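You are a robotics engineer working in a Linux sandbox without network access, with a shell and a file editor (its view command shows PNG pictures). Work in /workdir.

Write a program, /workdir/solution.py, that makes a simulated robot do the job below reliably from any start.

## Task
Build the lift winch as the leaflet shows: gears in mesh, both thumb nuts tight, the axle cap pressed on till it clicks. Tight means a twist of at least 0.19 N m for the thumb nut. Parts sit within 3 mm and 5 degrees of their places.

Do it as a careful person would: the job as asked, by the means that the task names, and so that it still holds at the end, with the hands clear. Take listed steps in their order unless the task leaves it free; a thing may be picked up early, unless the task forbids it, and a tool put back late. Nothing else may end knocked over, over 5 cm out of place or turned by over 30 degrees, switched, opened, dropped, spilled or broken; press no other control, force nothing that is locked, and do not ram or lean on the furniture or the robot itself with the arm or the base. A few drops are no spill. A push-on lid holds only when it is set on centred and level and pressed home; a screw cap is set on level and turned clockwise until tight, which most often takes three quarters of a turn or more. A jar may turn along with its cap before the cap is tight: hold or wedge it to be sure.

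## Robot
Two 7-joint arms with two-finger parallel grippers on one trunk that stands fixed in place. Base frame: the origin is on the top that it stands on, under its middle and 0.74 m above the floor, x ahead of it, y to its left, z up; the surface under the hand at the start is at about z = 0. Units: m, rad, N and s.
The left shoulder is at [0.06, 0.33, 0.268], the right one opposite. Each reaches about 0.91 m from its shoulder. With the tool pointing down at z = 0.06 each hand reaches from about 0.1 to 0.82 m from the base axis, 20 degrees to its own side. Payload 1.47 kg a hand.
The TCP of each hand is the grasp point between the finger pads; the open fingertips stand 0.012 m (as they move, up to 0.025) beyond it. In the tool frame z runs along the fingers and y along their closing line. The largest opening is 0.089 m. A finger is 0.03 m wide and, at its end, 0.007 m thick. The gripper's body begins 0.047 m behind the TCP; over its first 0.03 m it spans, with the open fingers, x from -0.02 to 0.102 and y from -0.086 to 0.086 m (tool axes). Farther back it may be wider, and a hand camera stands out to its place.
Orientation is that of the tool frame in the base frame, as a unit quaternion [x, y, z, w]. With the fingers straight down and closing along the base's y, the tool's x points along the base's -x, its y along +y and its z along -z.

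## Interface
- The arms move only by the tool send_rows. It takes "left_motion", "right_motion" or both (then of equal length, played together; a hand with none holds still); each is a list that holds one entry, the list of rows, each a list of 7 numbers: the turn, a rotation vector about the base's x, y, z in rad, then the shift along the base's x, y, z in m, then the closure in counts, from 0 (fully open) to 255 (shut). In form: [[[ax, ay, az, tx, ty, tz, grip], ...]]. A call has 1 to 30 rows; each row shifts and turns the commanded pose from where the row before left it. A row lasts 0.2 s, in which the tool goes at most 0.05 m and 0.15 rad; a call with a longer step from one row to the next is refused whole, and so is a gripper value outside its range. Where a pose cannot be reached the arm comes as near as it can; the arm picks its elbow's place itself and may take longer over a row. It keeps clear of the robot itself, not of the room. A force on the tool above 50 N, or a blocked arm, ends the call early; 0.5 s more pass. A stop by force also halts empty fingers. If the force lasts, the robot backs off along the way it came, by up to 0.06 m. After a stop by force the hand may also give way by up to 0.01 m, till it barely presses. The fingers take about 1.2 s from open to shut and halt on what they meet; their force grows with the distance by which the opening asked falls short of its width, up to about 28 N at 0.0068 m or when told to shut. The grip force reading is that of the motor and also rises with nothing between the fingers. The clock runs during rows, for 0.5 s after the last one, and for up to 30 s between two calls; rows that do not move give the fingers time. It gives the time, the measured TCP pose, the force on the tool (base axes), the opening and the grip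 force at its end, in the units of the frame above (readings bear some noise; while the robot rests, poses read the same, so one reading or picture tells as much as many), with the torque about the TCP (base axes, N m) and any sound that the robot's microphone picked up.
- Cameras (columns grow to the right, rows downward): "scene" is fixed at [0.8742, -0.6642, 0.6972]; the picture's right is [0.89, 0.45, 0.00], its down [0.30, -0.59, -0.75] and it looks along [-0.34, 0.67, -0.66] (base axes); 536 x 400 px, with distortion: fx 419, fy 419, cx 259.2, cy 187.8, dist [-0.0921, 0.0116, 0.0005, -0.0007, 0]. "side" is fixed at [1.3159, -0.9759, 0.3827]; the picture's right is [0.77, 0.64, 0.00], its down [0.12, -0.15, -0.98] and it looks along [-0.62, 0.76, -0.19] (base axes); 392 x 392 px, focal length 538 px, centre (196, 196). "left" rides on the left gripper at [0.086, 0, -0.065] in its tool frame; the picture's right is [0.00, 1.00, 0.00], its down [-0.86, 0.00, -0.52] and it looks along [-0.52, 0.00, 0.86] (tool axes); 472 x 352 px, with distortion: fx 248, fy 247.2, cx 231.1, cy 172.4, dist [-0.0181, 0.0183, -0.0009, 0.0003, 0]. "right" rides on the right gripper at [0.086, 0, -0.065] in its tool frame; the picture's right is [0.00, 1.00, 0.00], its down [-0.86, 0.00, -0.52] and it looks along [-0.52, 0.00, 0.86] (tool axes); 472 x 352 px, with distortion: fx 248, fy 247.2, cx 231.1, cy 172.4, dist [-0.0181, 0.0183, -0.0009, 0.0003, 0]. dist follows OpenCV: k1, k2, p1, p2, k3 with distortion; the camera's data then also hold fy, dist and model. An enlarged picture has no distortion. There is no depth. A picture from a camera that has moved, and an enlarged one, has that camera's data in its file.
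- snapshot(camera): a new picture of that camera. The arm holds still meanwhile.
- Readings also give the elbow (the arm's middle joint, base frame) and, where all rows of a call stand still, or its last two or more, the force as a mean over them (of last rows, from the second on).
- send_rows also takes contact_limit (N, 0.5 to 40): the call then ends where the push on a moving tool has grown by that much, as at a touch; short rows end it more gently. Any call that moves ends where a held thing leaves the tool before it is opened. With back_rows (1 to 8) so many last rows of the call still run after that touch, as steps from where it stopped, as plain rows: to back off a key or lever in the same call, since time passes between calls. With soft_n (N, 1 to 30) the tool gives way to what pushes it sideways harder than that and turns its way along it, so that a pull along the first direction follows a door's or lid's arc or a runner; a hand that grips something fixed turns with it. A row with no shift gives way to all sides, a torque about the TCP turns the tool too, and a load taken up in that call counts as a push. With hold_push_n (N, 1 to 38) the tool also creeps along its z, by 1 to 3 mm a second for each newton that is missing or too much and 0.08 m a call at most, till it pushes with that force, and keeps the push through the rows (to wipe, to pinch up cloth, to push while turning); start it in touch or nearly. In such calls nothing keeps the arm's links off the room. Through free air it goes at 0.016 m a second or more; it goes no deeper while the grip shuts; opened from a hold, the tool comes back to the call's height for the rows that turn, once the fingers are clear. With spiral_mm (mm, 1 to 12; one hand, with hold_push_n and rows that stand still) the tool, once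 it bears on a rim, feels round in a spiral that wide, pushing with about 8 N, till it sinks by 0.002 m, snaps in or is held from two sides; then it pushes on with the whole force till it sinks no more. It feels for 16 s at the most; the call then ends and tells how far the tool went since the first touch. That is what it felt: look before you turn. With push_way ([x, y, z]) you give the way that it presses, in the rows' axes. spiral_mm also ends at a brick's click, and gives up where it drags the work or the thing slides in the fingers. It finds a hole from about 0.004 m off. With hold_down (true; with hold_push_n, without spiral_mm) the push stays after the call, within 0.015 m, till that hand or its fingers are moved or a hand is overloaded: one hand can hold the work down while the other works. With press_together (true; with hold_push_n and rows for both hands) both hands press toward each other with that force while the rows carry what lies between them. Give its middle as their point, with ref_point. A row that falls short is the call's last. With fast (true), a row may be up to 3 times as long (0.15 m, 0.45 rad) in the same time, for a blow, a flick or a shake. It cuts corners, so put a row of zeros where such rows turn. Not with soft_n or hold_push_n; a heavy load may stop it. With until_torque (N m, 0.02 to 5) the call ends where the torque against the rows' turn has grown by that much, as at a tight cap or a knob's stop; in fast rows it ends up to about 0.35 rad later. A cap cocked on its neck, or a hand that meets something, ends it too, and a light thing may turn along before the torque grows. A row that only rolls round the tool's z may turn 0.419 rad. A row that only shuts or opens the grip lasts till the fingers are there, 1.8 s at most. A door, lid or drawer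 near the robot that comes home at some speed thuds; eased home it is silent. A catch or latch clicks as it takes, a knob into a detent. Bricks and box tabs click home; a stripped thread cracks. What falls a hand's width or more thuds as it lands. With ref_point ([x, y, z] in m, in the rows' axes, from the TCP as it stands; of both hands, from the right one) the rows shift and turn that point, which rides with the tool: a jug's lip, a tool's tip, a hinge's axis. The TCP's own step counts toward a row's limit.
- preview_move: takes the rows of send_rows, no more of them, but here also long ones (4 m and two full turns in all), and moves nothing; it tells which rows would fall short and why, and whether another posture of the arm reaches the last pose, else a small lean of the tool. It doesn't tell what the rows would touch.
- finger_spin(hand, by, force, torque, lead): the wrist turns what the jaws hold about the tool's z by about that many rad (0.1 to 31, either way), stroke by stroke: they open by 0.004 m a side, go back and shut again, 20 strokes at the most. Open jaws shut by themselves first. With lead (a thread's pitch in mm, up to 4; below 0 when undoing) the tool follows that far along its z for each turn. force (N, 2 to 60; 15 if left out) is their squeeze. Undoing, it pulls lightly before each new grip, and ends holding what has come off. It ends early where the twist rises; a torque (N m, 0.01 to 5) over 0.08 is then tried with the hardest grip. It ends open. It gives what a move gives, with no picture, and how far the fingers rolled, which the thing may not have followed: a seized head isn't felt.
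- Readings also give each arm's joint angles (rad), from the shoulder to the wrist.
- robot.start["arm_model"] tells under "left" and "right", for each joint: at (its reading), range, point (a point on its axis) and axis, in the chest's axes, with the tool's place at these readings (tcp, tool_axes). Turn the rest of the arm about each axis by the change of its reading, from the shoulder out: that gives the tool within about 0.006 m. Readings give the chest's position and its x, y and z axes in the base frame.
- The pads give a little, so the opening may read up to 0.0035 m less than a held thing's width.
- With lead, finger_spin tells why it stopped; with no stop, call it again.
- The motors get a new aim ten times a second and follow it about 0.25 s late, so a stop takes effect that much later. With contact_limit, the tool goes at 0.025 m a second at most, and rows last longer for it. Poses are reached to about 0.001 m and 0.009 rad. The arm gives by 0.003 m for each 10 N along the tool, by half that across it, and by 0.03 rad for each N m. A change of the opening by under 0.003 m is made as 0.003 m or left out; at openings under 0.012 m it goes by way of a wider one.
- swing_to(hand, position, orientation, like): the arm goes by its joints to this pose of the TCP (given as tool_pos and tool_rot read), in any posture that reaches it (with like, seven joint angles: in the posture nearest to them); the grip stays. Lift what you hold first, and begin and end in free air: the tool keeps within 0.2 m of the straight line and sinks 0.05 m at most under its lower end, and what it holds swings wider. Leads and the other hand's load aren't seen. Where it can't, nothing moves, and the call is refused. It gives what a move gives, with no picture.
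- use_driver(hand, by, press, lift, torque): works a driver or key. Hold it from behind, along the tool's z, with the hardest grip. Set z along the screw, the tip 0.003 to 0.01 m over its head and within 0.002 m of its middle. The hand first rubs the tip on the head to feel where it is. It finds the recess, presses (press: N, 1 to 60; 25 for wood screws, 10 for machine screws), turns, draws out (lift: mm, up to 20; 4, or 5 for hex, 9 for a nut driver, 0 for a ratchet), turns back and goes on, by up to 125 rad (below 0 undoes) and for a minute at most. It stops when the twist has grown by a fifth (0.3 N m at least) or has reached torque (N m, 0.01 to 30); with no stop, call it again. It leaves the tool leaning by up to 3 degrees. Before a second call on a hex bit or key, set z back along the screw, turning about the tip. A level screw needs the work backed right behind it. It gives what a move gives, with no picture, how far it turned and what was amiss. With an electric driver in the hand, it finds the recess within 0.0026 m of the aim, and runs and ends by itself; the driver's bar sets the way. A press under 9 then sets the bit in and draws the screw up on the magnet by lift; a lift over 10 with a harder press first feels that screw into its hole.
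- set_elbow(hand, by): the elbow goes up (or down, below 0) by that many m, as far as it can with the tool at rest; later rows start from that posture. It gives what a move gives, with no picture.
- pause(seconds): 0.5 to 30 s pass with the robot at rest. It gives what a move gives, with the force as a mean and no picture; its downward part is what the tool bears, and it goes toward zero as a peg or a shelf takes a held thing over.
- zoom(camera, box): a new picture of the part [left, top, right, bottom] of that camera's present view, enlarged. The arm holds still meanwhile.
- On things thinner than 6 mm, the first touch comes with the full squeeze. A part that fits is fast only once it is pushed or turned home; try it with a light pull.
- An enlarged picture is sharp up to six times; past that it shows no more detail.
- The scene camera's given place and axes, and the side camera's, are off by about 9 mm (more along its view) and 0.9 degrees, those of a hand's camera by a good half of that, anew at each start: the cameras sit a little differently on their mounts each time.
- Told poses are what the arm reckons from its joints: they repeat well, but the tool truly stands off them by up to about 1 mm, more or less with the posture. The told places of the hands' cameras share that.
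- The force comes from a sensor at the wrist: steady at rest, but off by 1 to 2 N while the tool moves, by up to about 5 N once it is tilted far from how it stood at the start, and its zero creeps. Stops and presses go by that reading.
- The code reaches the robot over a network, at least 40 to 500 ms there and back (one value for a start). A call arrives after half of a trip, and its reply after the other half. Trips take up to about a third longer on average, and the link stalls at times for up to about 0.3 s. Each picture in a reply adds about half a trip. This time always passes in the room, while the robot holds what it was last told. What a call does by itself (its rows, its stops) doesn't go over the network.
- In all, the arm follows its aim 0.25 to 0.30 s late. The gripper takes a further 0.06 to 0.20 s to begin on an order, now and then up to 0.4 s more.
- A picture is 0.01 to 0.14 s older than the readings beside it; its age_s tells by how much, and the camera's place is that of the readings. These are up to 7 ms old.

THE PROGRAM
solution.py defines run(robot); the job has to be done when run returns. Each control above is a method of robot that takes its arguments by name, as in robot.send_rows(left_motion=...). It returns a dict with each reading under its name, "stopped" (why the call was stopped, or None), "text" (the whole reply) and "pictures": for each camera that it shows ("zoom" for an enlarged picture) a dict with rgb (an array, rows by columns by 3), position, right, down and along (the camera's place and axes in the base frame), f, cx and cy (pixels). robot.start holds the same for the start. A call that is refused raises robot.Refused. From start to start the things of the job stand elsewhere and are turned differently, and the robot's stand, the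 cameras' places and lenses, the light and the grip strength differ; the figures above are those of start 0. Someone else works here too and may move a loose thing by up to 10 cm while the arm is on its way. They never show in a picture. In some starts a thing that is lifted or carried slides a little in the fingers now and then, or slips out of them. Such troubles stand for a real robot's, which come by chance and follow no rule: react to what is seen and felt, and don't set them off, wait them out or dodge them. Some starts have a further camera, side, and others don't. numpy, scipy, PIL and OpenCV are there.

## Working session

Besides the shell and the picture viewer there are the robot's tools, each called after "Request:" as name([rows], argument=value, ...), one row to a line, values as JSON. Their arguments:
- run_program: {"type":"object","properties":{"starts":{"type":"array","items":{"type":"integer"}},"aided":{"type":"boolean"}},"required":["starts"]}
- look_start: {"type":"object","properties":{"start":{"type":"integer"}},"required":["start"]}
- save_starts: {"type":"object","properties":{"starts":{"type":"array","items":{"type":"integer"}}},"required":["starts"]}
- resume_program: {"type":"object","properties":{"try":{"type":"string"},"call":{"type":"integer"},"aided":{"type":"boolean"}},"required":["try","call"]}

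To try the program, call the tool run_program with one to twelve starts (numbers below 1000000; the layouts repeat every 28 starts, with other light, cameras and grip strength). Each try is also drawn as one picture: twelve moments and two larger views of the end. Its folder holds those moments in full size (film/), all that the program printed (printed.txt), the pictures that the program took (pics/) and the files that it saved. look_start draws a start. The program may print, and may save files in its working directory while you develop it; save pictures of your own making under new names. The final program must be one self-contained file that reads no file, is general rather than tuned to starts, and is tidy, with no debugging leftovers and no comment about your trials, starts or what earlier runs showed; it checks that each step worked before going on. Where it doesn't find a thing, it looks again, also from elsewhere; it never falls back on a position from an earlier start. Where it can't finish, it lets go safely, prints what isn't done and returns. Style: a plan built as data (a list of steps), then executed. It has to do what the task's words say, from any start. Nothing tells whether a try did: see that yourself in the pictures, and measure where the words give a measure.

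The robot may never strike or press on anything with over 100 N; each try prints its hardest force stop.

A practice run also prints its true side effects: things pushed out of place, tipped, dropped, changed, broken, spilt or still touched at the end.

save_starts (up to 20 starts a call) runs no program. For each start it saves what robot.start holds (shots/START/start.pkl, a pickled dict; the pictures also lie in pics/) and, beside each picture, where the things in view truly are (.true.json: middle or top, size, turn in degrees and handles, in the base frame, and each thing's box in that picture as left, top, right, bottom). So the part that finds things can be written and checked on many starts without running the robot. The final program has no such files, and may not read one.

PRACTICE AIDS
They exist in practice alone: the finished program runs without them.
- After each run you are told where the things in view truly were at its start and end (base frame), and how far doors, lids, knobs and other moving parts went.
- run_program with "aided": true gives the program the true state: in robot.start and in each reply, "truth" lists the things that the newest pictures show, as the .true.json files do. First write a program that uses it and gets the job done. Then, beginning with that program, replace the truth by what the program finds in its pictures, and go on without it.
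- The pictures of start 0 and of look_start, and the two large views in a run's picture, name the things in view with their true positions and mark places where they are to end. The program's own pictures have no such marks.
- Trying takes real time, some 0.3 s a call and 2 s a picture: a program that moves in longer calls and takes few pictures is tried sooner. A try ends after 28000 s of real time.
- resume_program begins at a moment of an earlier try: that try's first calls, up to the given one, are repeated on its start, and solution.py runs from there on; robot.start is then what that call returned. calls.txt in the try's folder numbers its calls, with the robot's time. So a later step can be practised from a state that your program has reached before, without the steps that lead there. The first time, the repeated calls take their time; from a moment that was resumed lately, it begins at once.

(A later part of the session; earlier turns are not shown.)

Request:
run_program(starts=[14,16,17,18])

```text
start 14: the program ran to its end; ended at 1144 s after 509 calls; force stops 0; side effects: none; picture: runs/038_start14/film.png
truly, at the start (base frame, m): winch base middle [0.438, -0.163, 0.061], turned 95.0 degrees; double gear middle [0.339, -0.344, 0.011], turned 174.0 degrees; drive pinion middle [0.674, -0.049, 0.049], turned -59.0 degrees; brass collar middle [0.453, -0.014, 0.018], turned -175.0 degrees; drum gear middle [0.478, -0.325, 0.021], turned -172.0 degrees; string drum middle [0.522, -0.418, 0.021], turned -146.0 degrees; white spacer middle [0.347, 0.212, 0.014], turned -77.0 degrees; black pillar middle [0.483, 0.091, 0.038], turned 112.0 degrees; black pillar middle [0.408, 0.169, 0.038], turned -144.0 degrees; top plate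 middle [0.62, -0.072, 0.025], turned 90.0 degrees; winch crank middle [0.656, -0.34, 0.029], turned 145.0 degrees; thumb nut middle [0.655, 0.064, 0.018], turned -1.0 degrees; thumb nut middle [0.397, 0.243, 0.018], turned 87.0 degrees; axle cap middle [0.618, 0.053, 0.019], turned 67.0 degrees; winch leaflet middle [0.236, -0.074, 0.133], turned 89.0 degrees; winch project board middle [0.545, -0.072, 0.011], turned 90.0 degrees
truly, at the end (base frame, m): winch base middle [0.437, -0.163, 0.061], turned 96.0 degrees; double gear middle [0.437, -0.163, 0.037], turned -6.0 degrees; drive pinion middle [0.441, -0.199, 0.063], turned 95.0 degrees; brass collar middle [0.434, -0.126, 0.032], turned -92.0 degrees; drum gear middle [0.434, -0.127, 0.047], turned -37.0 degrees; string drum middle [0.434, -0.127, 0.062], turned -132.0 degrees; white spacer middle [0.437, -0.163, 0.062], turned -138.0 degrees; black pillar middle [0.446, -0.247, 0.051], turned 85.0 degrees; black pillar middle [0.429, -0.079, 0.051], turned 159.0 degrees; top plate middle [0.438, -0.162, 0.081], turned 96.0 degrees; winch crank middle [0.453, -0.199, 0.104], turned 5.0 degrees; thumb nut middle [0.446, -0.248, 0.09], turned -151.0 degrees; thumb nut middle [0.429, -0.079, 0.09], turned 150.0 degrees; axle cap middle [0.441, -0.199, 0.107], turned 77.0 degrees; orange t-shirt middle [0.18, -0.544, 0.039], its own corners (two of the hem, then the upper outer ends) [[0.185, -0.463, 0.006], [0.203, -0.539, 0.005], [0.082, -0.56, 0.005], [0.253, -0.483, 0.007]], the middle of its top edge [0.127, -0.636, 0.006], 17% lying open; wash tub middle [0.17, -0.535, 0.043], turned 90.0 degrees
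done
real 2370 MB 567

start 16: the program ran to its end; ended at 977 s after 495 calls; force stops 0; side effects: none; picture: runs/038_start16/film.png
truly, at the start (base frame, m): winch base middle [0.465, -0.081, 0.061], turned 91.0 degrees; double gear middle [0.384, -0.261, 0.023], turned -11.0 degrees; drive pinion middle [0.377, -0.055, 0.049], turned 168.0 degrees; brass collar middle [0.476, -0.251, 0.018], turned 176.0 degrees; drum gear middle [0.649, -0.245, 0.021], turned -76.0 degrees; string drum middle [0.56, -0.423, 0.021], turned 78.0 degrees; white spacer middle [0.541, 0.16, 0.026], turned -110.0 degrees; black pillar middle [0.404, 0.06, 0.038], turned -126.0 degrees; black pillar middle [0.47, 0.218, 0.038], turned 177.0 degrees; top plate middle [0.6, -0.077, 0.025], turned 91.0 degrees; winch crank middle [0.653, -0.143, 0.029], turned 111.0 degrees; thumb nut middle [0.633, 0.062, 0.018], turned -5.0 degrees; thumb nut middle [0.616, 0.204, 0.018], turned 119.0 degrees; axle cap middle [0.591, 0.054, 0.019], turned 162.0 degrees; winch leaflet middle [0.196, -0.015, 0.133], turned 93.0 degrees; winch project board middle [0.525, -0.079, 0.011], turned 91.0 degrees
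truly, at the end (base frame, m): winch base middle [0.466, -0.081, 0.061], turned 91.0 degrees; double gear middle [0.466, -0.081, 0.037], turned -78.0 degrees; drive pinion middle [0.466, -0.117, 0.063], turned -87.0 degrees; brass collar middle [0.465, -0.044, 0.032], turned -111.0 degrees; drum gear middle [0.465, -0.044, 0.047], turned 89.0 degrees; string drum middle [0.465, -0.044, 0.062], turned 93.0 degrees; white spacer middle [0.466, -0.081, 0.062], turned -18.0 degrees; black pillar middle [0.468, -0.166, 0.051], turned -102.0 degrees; black pillar middle [0.463, 0.005, 0.051], turned 6.0 degrees; top plate middle [0.465, -0.081, 0.081], turned 91.0 degrees; winch crank middle [0.478, -0.116, 0.104], turned 3.0 degrees; thumb nut middle [0.468, -0.166, 0.09], turned 79.0 degrees; thumb nut middle [0.463, 0.004, 0.09], turned 28.0 degrees; axle cap middle [0.466, -0.117, 0.107], turned 118.0 degrees; orange t-shirt middle [0.18, -0.544, 0.039], its own corners (two of the hem, then the upper outer ends) [[0.185, -0.463, 0.006], [0.203, -0.539, 0.005], [0.082, -0.56, 0.005], [0.253, -0.483, 0.007]], the middle of its top edge [0.127, -0.636, 0.006], 17% lying open; wash tub middle [0.17, -0.535, 0.043], turned 90.0 degrees
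done
real 2070 MB 615

start 17: the program ran to its end; ended at 1234 s after 678 calls; force stops 0; side effects: none; picture: runs/038_start17/film.png
truly, at the start (base frame, m): winch base middle [0.465, -0.07, 0.061], turned 90.0 degrees; double gear middle [0.681, -0.299, 0.021], turned 160.0 degrees; drive pinion middle [0.389, -0.014, 0.049], turned 94.0 degrees; brass collar middle [0.384, -0.219, 0.018], turned -57.0 degrees; drum gear middle [0.381, -0.341, 0.021], turned 177.0 degrees; string drum middle [0.547, -0.32, 0.026], turned 23.0 degrees; white spacer middle [0.415, 0.269, 0.014], turned 145.0 degrees; black pillar middle [0.411, 0.116, 0.038], turned -77.0 degrees; black pillar middle [0.442, 0.224, 0.038], turned 153.0 degrees; top plate middle [0.6, -0.07, 0.025], turned 90.0 degrees; winch crank middle [0.502, -0.246, 0.029], turned 23.0 degrees; thumb nut middle [0.49, 0.065, 0.018], turned -12.0 degrees; thumb nut middle [0.541, 0.307, 0.006], turned 129.0 degrees; axle cap middle [0.637, 0.101, 0.019], turned -94.0 degrees; winch project board middle [0.525, -0.07, 0.011], turned 90.0 degrees; winch leaflet middle [0.22, -0.056, 0.133], turned 87.0 degrees
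truly, at the end (base frame, m): winch base middle [0.465, -0.07, 0.061], turned 90.0 degrees; double gear middle [0.465, -0.07, 0.037], turned 93.0 degrees; drive pinion middle [0.465, -0.107, 0.063], turned -1.0 degrees; brass collar middle [0.465, -0.033, 0.032], turned 52.0 degrees; drum gear middle [0.465, -0.034, 0.047], turned 176.0 degrees; string drum middle [0.465, -0.034, 0.062], turned -98.0 degrees; white spacer middle [0.465, -0.069, 0.062], turned -22.0 degrees; black pillar middle [0.465, -0.155, 0.051], turned 18.0 degrees; black pillar middle [0.465, 0.015, 0.051], turned -24.0 degrees; top plate middle [0.465, -0.07, 0.081], turned 90.0 degrees; winch crank middle [0.477, -0.107, 0.104], turned -1.0 degrees; thumb nut middle [0.465, -0.155, 0.09], turned -122.0 degrees; thumb nut middle [0.465, 0.015, 0.09], turned 108.0 degrees; axle cap middle [0.465, -0.106, 0.107], turned -48.0 degrees; orange t-shirt middle [0.18, -0.544, 0.039], its own corners (two of the hem, then the upper outer ends) [[0.185, -0.463, 0.006], [0.203, -0.539, 0.005], [0.082, -0.56, 0.005], [0.253, -0.483, 0.007]], the middle of its top edge [0.128, -0.636, 0.006], 17% lying open; wash tub middle [0.17, -0.535, 0.043], turned 90.0 degrees
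fit: double gear (blue): the double gear is no longer under the hand
fit: double gear (blue): the double gear is not where it was seen
fit: top plate (front stud, yellow, blue, red, back stud): the top plate slipped out of the fingers
fit: top plate (front stud, yellow, blue, red, back stud): the top plate has not gone home
done
real 2547 MB 586

start 18: the program ran to its end; ended at 954 s after 518 calls; force stops 0; side effects: none; picture: runs/038_start18/film.png
truly, at the start (base frame, m): winch base middle [0.465, -0.07, 0.061], turned 90.0 degrees; double gear middle [0.396, -0.235, 0.023], turned 112.0 degrees; drive pinion middle [0.664, -0.133, 0.049], turned 151.0 degrees; brass collar middle [0.351, -0.364, 0.006], turned -173.0 degrees; drum gear middle [0.541, -0.265, 0.021], turned -80.0 degrees; string drum middle [0.538, -0.358, 0.026], turned -53.0 degrees; white spacer middle [0.618, 0.206, 0.026], turned -107.0 degrees; black pillar middle [0.461, 0.073, 0.038], turned 7.0 degrees; black pillar middle [0.632, 0.175, 0.038], turned 3.0 degrees; top plate middle [0.6, -0.07, 0.025], turned 90.0 degrees; winch crank middle [0.482, -0.213, 0.029], turned -100.0 degrees; thumb nut middle [0.646, 0.103, 0.018], turned -3.0 degrees; thumb nut middle [0.384, 0.175, 0.018], turned -119.0 degrees; axle cap middle [0.688, -0.045, 0.007], turned -131.0 degrees; winch leaflet middle [0.229, -0.092, 0.133], turned 87.0 degrees; winch project board middle [0.525, -0.07, 0.011], turned 90.0 degrees
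truly, at the end (base frame, m): winch base middle [0.465, -0.07, 0.061], turned 90.0 degrees; double gear middle [0.465, -0.07, 0.037], turned -139.0 degrees; drive pinion middle [0.465, -0.107, 0.063], turned -88.0 degrees; brass collar middle [0.465, -0.034, 0.032], turned 97.0 degrees; drum gear middle [0.465, -0.033, 0.047], turned -2.0 degrees; string drum middle [0.464, -0.034, 0.062], turned -1.0 degrees; white spacer middle [0.465, -0.07, 0.062], turned 67.0 degrees; black pillar middle [0.465, -0.155, 0.051], turned 79.0 degrees; black pillar middle [0.465, 0.015, 0.051], turned 163.0 degrees; top plate middle [0.465, -0.07, 0.081], turned 90.0 degrees; winch crank middle [0.477, -0.107, 0.104], turned 2.0 degrees; thumb nut middle [0.465, -0.155, 0.09], turned -3.0 degrees; thumb nut middle [0.465, 0.015, 0.09], turned -146.0 degrees; axle cap middle [0.465, -0.107, 0.107], turned -131.0 degrees; orange t-shirt middle [0.18, -0.544, 0.039], its own corners (two of the hem, then the upper outer ends) [[0.185, -0.463, 0.006], [0.203, -0.539, 0.005], [0.082, -0.56, 0.005], [0.253, -0.483, 0.007]], the middle of its top edge [0.127, -0.636, 0.006], 17% lying open; wash tub middle [0.17, -0.535, 0.043], turned 90.0 degrees
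done
real 2043 MB 606
```

```bash
cd /workdir && for s in 14 16 17 18; do echo "## $s"; grep -E "LEANT|REFUSED|HEARD" runs/038_start$s/log.txt | cut -c1-140; awk '/===== 17 /,/===== 19 /' runs/038_start$s/log.txt | grep -E "turn read|touch|reached|gauged|wound|TROUBLE|=====" | cut -c1-170; grep -c touch runs/038_start$s/log.txt; done; echo; awk '/===== 12 /,/===== 13 /' runs/038_start17/log.txt | grep -vE "kept|fixture|candid" | cut -c1-200
```

```text
## 14
1132s c501 HEARD snap send_rows
989s c417 ===== 17 fit: winch crank (yellow)
1000s c423 turn read 0.5134 [-37.6 0.1 15.0 -0.0 -0.0 149.9] #78
1051s c450 touch [0.0 0.0 -0.0 -0.0 0.0 0.0] [-0.2 -0.4 1.5 0.2 0.2 -0.1] 76.5 [ 0.8 -0.9 -0.3]
1052s c451 reached True [-36.1 -0.6 75.1 0.1 -0.1 -120.2]
1055s c455 gauged winch crank 0.605 [-36.8 -0.1 76.2 -0.0 -0.0 -119.9] #84
1055s c455 ===== 18 point: winch crank (yellow)
1074s c462 wound 29.87 None [-37.5 0.2 75.5 -0.2 -0.1 -90.0] 0.0201 [ 0.  -0.8  0.7]
1076s c466 gauged winch crank 0.4323 [-36.8 -0.1 74.7 0.0 -0.0 -90.1] #87
1076s c466 ===== 19 fit: axle cap (yellow)
15
## 16
971s c488 HEARD snap send_rows
865s c412 ===== 17 fit: winch crank (yellow)
874s c417 turn read 0.3402 [-37.3 0.1 14.4 -0.0 -0.0 25.0] #78
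906s c438 touch [0.0 0.0 0.0 -0.0 0.0 -0.0] [-0.1 -0.2 2.0 0.1 0.0 0.0] 77.02 [-0.5  0.3  0.3]
907s c439 reached True [-37.0 -0.1 74.8 -0.0 0.1 -65.0]
909s c443 gauged winch crank 0.5255 [-36.5 -0.2 75.9 0.0 0.0 -65.3] #84
909s c443 ===== 18 point: winch crank (yellow)
922s c450 wound -24.73 None [-36.0 -1.6 75.5 -0.0 -0.1 -90.1] 0.02 [ 0.   0.3 -0.7]
925s c454 gauged winch crank 0.6293 [-36.2 -0.1 75.6 0.0 -0.0 -87.8] #87
925s c454 ===== 19 fit: axle cap (yellow)
13
## 17
1227s c671 HEARD snap send_rows
1119s c595 ===== 17 fit: winch crank (yellow)
1130s c601 turn read 0.4686 [-37.0 -0.4 14.3 0.0 -0.0 -95.1] #95
1158s c621 touch [0.0 0.0 -0.0 -0.0 0.0 0.0] [0.1 0.5 1.2 0.1 0.1 -0.1] 76.23 [-1.9 -0.1 -0.8]
1159s c622 reached True [-35.9 0.1 74.4 0.1 -0.2 -95.2]
1161s c626 gauged winch crank 0.4117 [-36.3 0.3 74.7 0.0 -0.0 -95.0] #101
1161s c626 ===== 18 point: winch crank (yellow)
1176s c633 wound 4.954 None [-36.9 0.3 75.4 -0.3 -0.1 -89.9] 0.0199 [1.3 0.3 0.4]
1178s c637 gauged winch crank 0.4891 [-36.8 -0.0 75.3 -0.0 0.0 -91.5] #104
1178s c637 ===== 19 fit: axle cap (yellow)
14
## 18
944s c510 HEARD snap send_rows
848s c444 ===== 17 fit: winch crank (yellow)
857s c450 turn read 0.3458 [-36.7 -0.8 12.7 0.0 -0.0 91.7] #78
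887s c471 touch [0.0 0.0 -0.0 -0.0 0.0 -0.0] [0.6 -0.3 2.0 -0.0 0.2 -0.4] 76.96 [ 1.5 -0.2 -0.3]
888s c472 reached True [-36.5 -0.5 75.7 0.1 0.2 -88.6]
891s c476 gauged winch crank 0.4681 [-37.0 0.2 75.0 -0.0 -0.0 -88.1] #84
891s c476 ===== 18 point: winch crank (yellow)
891s c476 ===== 19 fit: axle cap (yellow)
23

541s c385 ===== 12 fit: top plate (front stud, yellow, blue, red, back stud)
552s c391 inspected top plate right 0.626 [600.1 -69.6 20.5 0.0 0.0 90.3] [600.1 -70.2 20.5 -0.2 -0.1 89.9] #59
552s c391 plan top plate right 0.375 0.03 [-0.0 0.0 26.1 0.0 180.0 0.0] [600.1 -69.6 46.7 127.6 -127.0 -0.0] [466.0 -71.7 74.8 -0.1 -0.0 90.1]
562s c395 last look 0.6647 [0.3 -0.7 0.1 0.0 0.0 -0.0] #60
566s c398 gripped top plate 0.03 0.03 [0.2 0.3 0.1 0.0 -0.2 -0.4] [-0.2  0.3  0.3]
569s c400 TROUBLE the top plate slipped out of the fingers
603s c447 search top plate True 0.7506 [599.4 -69.6 19.1 -0.5 -0.3 90.4]
603s c447 surveyed #61
617s c452 inspected top plate right 0.6012 [599.5 -69.3 20.4 0.0 0.0 90.8] [599.4 -69.6 19.1 -0.5 -0.3 90.4] #62
617s c452 plan top plate right 0.3775 0.03 [-0.0 0.0 26.1 0.0 180.0 0.0] [599.5 -69.3 46.6 128.1 -126.4 -0.0] [464.9 -69.9 74.8 -0.1 -0.0 90.1]
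626s c456 last look 0.6623 [0.4 -0.6 0.1 0.0 0.0 -0.0] #63
631s c459 gripped top plate 0.03 0.03 [0.4 0.2 0.1 -0.2 0.1 0.1] [-0.5 -0.3  1.4]
636s c464 in hand 0.6823 [0.3 -0.5 0.0 0.0 0.1 -0.2] 0.6816 [0.3 -0.5 0.0 0.0 0.1 -0.2] #64
636s c465 base 0.5942 [0.5 -1.2 1.0 -0.0 -0.0 0.3] #65
640s c468 touch [0.0 -0.0 -0.0 -0.0 -0.0 -0.0] [-0.7 -0.5 10.4 0.2 0.1 -0.2] 75.4 [-1.1 -0.1 -0.6]
641s c469 lowered 0 6 [-0.2 -0.4 75.2 0.2 0.1 -0.1] [-0.6 -0.3 -1.2]
642s c470 lowered 0 9 [0.3 -0.2 74.8 0.2 0.2 -0.1] [-0.5 -0.4 -0.2]
643s c471 lowered 0 12 [0.2 -0.1 72.0 0.2 0.1 -0.1] [-0.2 -0.4 -1.2]
645s c472 lowered 0 12 [0.4 -0.1 69.7 0.2 -0.0 -0.1] [-0.1 -0.5  0.2]
646s c473 lowered 0 12 [0.4 -0.1 69.7 0.2 -0.0 -0.1] [-0.1 -0.6  0.4]
646s c473 reached False [0.4 -0.1 69.7 0.2 -0.0 -0.1]
648s c476 base 0.5979 [0.0 0.4 0.4 -0.0 0.0 -0.1] #66
648s c477 gauged top plate 0.4121 [-0.1 -0.5 70.5 0.0 -0.0 -0.2] #67
656s c482 inspected top plate right 0.7184 [466.0 -69.5 81.4 -0.0 0.0 91.0] [466.2 -69.5 81.8 -0.1 -0.0 90.1] #68
656s c482 TROUBLE the top plate has not gone home
668s c486 inspected top plate right 0.7652 [466.2 -69.2 80.9 -0.0 0.0 89.2] [466.0 -69.5 81.4 -0.0 0.0 91.0] #69
668s c486 plan top plate right 0.375 0.03 [-0.0 0.0 26.1 0.0 180.0 0.0] [466.2 -69.2 107.0 126.3 -128.2 0.0] [465.7 -69.4 76.3 -0.1 -0.0 90.3]
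681s c490 last look 0.2697 [0.5 -0.2 -0.0 0.0 -0.0 0.0] #70
686s c493 gripped top plate 0.03 0.03 [0.2 0.6 0.9 -0.1 0.4 -0.4] [-2.2  0.4  0.2]
690s c498 in hand 0.6653 [-1.0 -1.0 0.1 -0.0 2.1 -0.5] 0.6369 [-1.5 -1.0 0.3 -0.0 2.2 -0.5] #71
690s c499 base 0.5994 [-0.2 -0.1 0.4 0.0 0.0 -0.1] #72
694s c502 touch [0.0 0.0 -0.0 0.0 0.0 0.0] [0.1 0.1 10.1 -0.0 -0.1 -0.1] 75.08 [ 0.1  0.  -1.1]
695s c503 lowered 0 6 [0.6 -0.5 63.6 -0.1 -0.2 -0.1] [-1.  -0.6  3.9]
695s c503 reached True [0.6 -0.5 63.6 -0.1 -0.2 -0.1]
698s c506 base 0.6642 [-0.0 -0.2 -0.2 0.0 0.0 0.0] #73
698s c507 gauged top plate 0.7351 [-0.2 0.0 65.5 -0.0 0.0 -0.4] #74
698s c507 ===== 13 fit: thumb nut (front stud)
```

```bash
cd /workdir && ls && ls src dev | head -120 && wc -l src/*.py && grep -n "for limit in" -B25 -A30 src/*.py | head -150
```

```text
dev
pics
runs
shots
solution.py
src
start0
truth.pkl
dev:
__pycache__
build.py
cal0.pkl
cal10.pkl
cal11.pkl
cal12.pkl
cal13.pkl
cal2.pkl
cal3.pkl
cal4.pkl
cal5.pkl
cal6.pkl
cal8.pkl
cal9.pkl
col.pkl
collect.py
corr1.pkl
devtools.py
ed.py
final.py
final_037.py
fing.pkl
lg
lib.py
lint.py
mont.py
pc.py
pc2.py
run_aided.py
run_dev.py
solution_dev_027.py
st.py
t_arm.py
t_arm2.py
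t_big.py
t_board.py
t_cal.py
t_cal2.py
t_col.py
t_cr.py
t_dim.py
t_dim2.py
t_f.py
t_fing.py
t_fing2.py
t_fing3.py
t_fing4.py
t_found.py
t_go.py
t_grip.py
t_hand.py
t_leaf.py
t_leaf2.py
t_leaf3.py
t_lean.py
t_mc.py
t_plan.py
t_ref.py
t_reg.py
t_s2.py
t_search.py
t_show.py
t_spots.py
t_tub.py
t_why.py
t_x.py
tmp.py
x_crank.py
x_entry.py
x_fing.py
x_flip.py
x_leaf.py
x_nut.py
x_ref.py
x_spin.py
xl.py

src:
a_geometry.py
b_parts.py
c_fitting.py
d_search.py
e_chain.py
f_world.py
g_arm.py
h_grasps.py
j_job.py
k_plan.py
   235 src/a_geometry.py
   111 src/b_parts.py
   196 src/c_fitting.py
   192 src/d_search.py
   144 src/e_chain.py
   268 src/f_world.py
   267 src/g_arm.py
   200 src/h_grasps.py
   624 src/j_job.py
    36 src/k_plan.py
  2273 total
src/j_job.py-589-        meets = step.meets or step.top
src/j_job.py-590-        entry = min(8, 0.6 * (meets - step.seat))
src/j_job.py-591-        arm.glide_true(self.over_seat(arm, seat, step.top + 8), contact_limit=3)
src/j_job.py-592-        hunch = Hunch(self.over_seat(arm, seat, meets) @ arm.hold, arm.tool, step.holes)
src/j_job.py-593-        for touch in range(14):
src/j_job.py-594-            change = hunch.best()
src/j_job.py-595-            if not arm.glide_true(change @ self.over_seat(arm, seat, meets + 3), contact_limit=4):
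src/j_job.py-596-                arm.glide_true(change @ self.over_seat(arm, seat, meets - entry - 3), contact_limit=5)
src/j_job.py-597-            log("touch", inverse(seat) @ inverse(self.world.base.frame) @ change @ self.world.base.frame @ seat, inverse(seat) @ self.held_pose(arm), self.height(arm), arm.force)
src/j_job.py-598-            early = self.height(arm) - meets + 0.5
src/j_job.py-599-            if early < -entry:
src/j_job.py-600-                return
src/j_job.py-601-            hunch.missed(arm.tool @ arm.hold)
src/j_job.py-602-            self.lift(arm, 3)
src/j_job.py-603-            if touch == 0 and 2.5 < abs(early) < 9:
src/j_job.py-604-                arm.correct_depth(early * MM)
src/j_job.py-605-                hunch = Hunch(self.over_seat(arm, seat, meets) @ arm.hold, arm.tool, step.holes)
src/j_job.py-606-        raise Trouble(f"the {arm.part.name} does not find its pin")
src/j_job.py-607-
src/j_job.py-608-    def bring_home(self, arm, step):
src/j_job.py-609-        """Slide the threaded part down, turning it where it is held up. Returns whether it got there."""
src/j_job.py-610-        for degrees in np.diff((0, 0, *step.wiggle)):
src/j_job.py-611-            if degrees:
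src/j_job.py-612-                self.lift(arm, 3)
src/j_job.py-613-                arm.twist(arm.aim @ arm.hold, degrees)
src/j_job.py:614:            for limit in (6, 9, 12, 12, 12):
src/j_job.py-615-                self.lift(arm, step.seat - 5 - self.height(arm), contact_limit=limit)
src/j_job.py-616-                log("lowered", degrees, limit, self.held_pose(arm), arm.force)
src/j_job.py-617-                if self.height(arm) < step.seat + 3.5:
src/j_job.py-618-                    return True
src/j_job.py-619-                sideways = (arm.force - arm.idle_force) * (1, 1, 0)
src/j_job.py-620-                if np.linalg.norm(sideways) > 1.2:
src/j_job.py-621-                    arm.glide(pose(sideways * 0.2 * MM + unit(sideways) * 0.3 * MM) @ arm.aim)
src/j_job.py-622-                elif step.wiggle:
src/j_job.py-623-                    break
src/j_job.py-624-        return False
```

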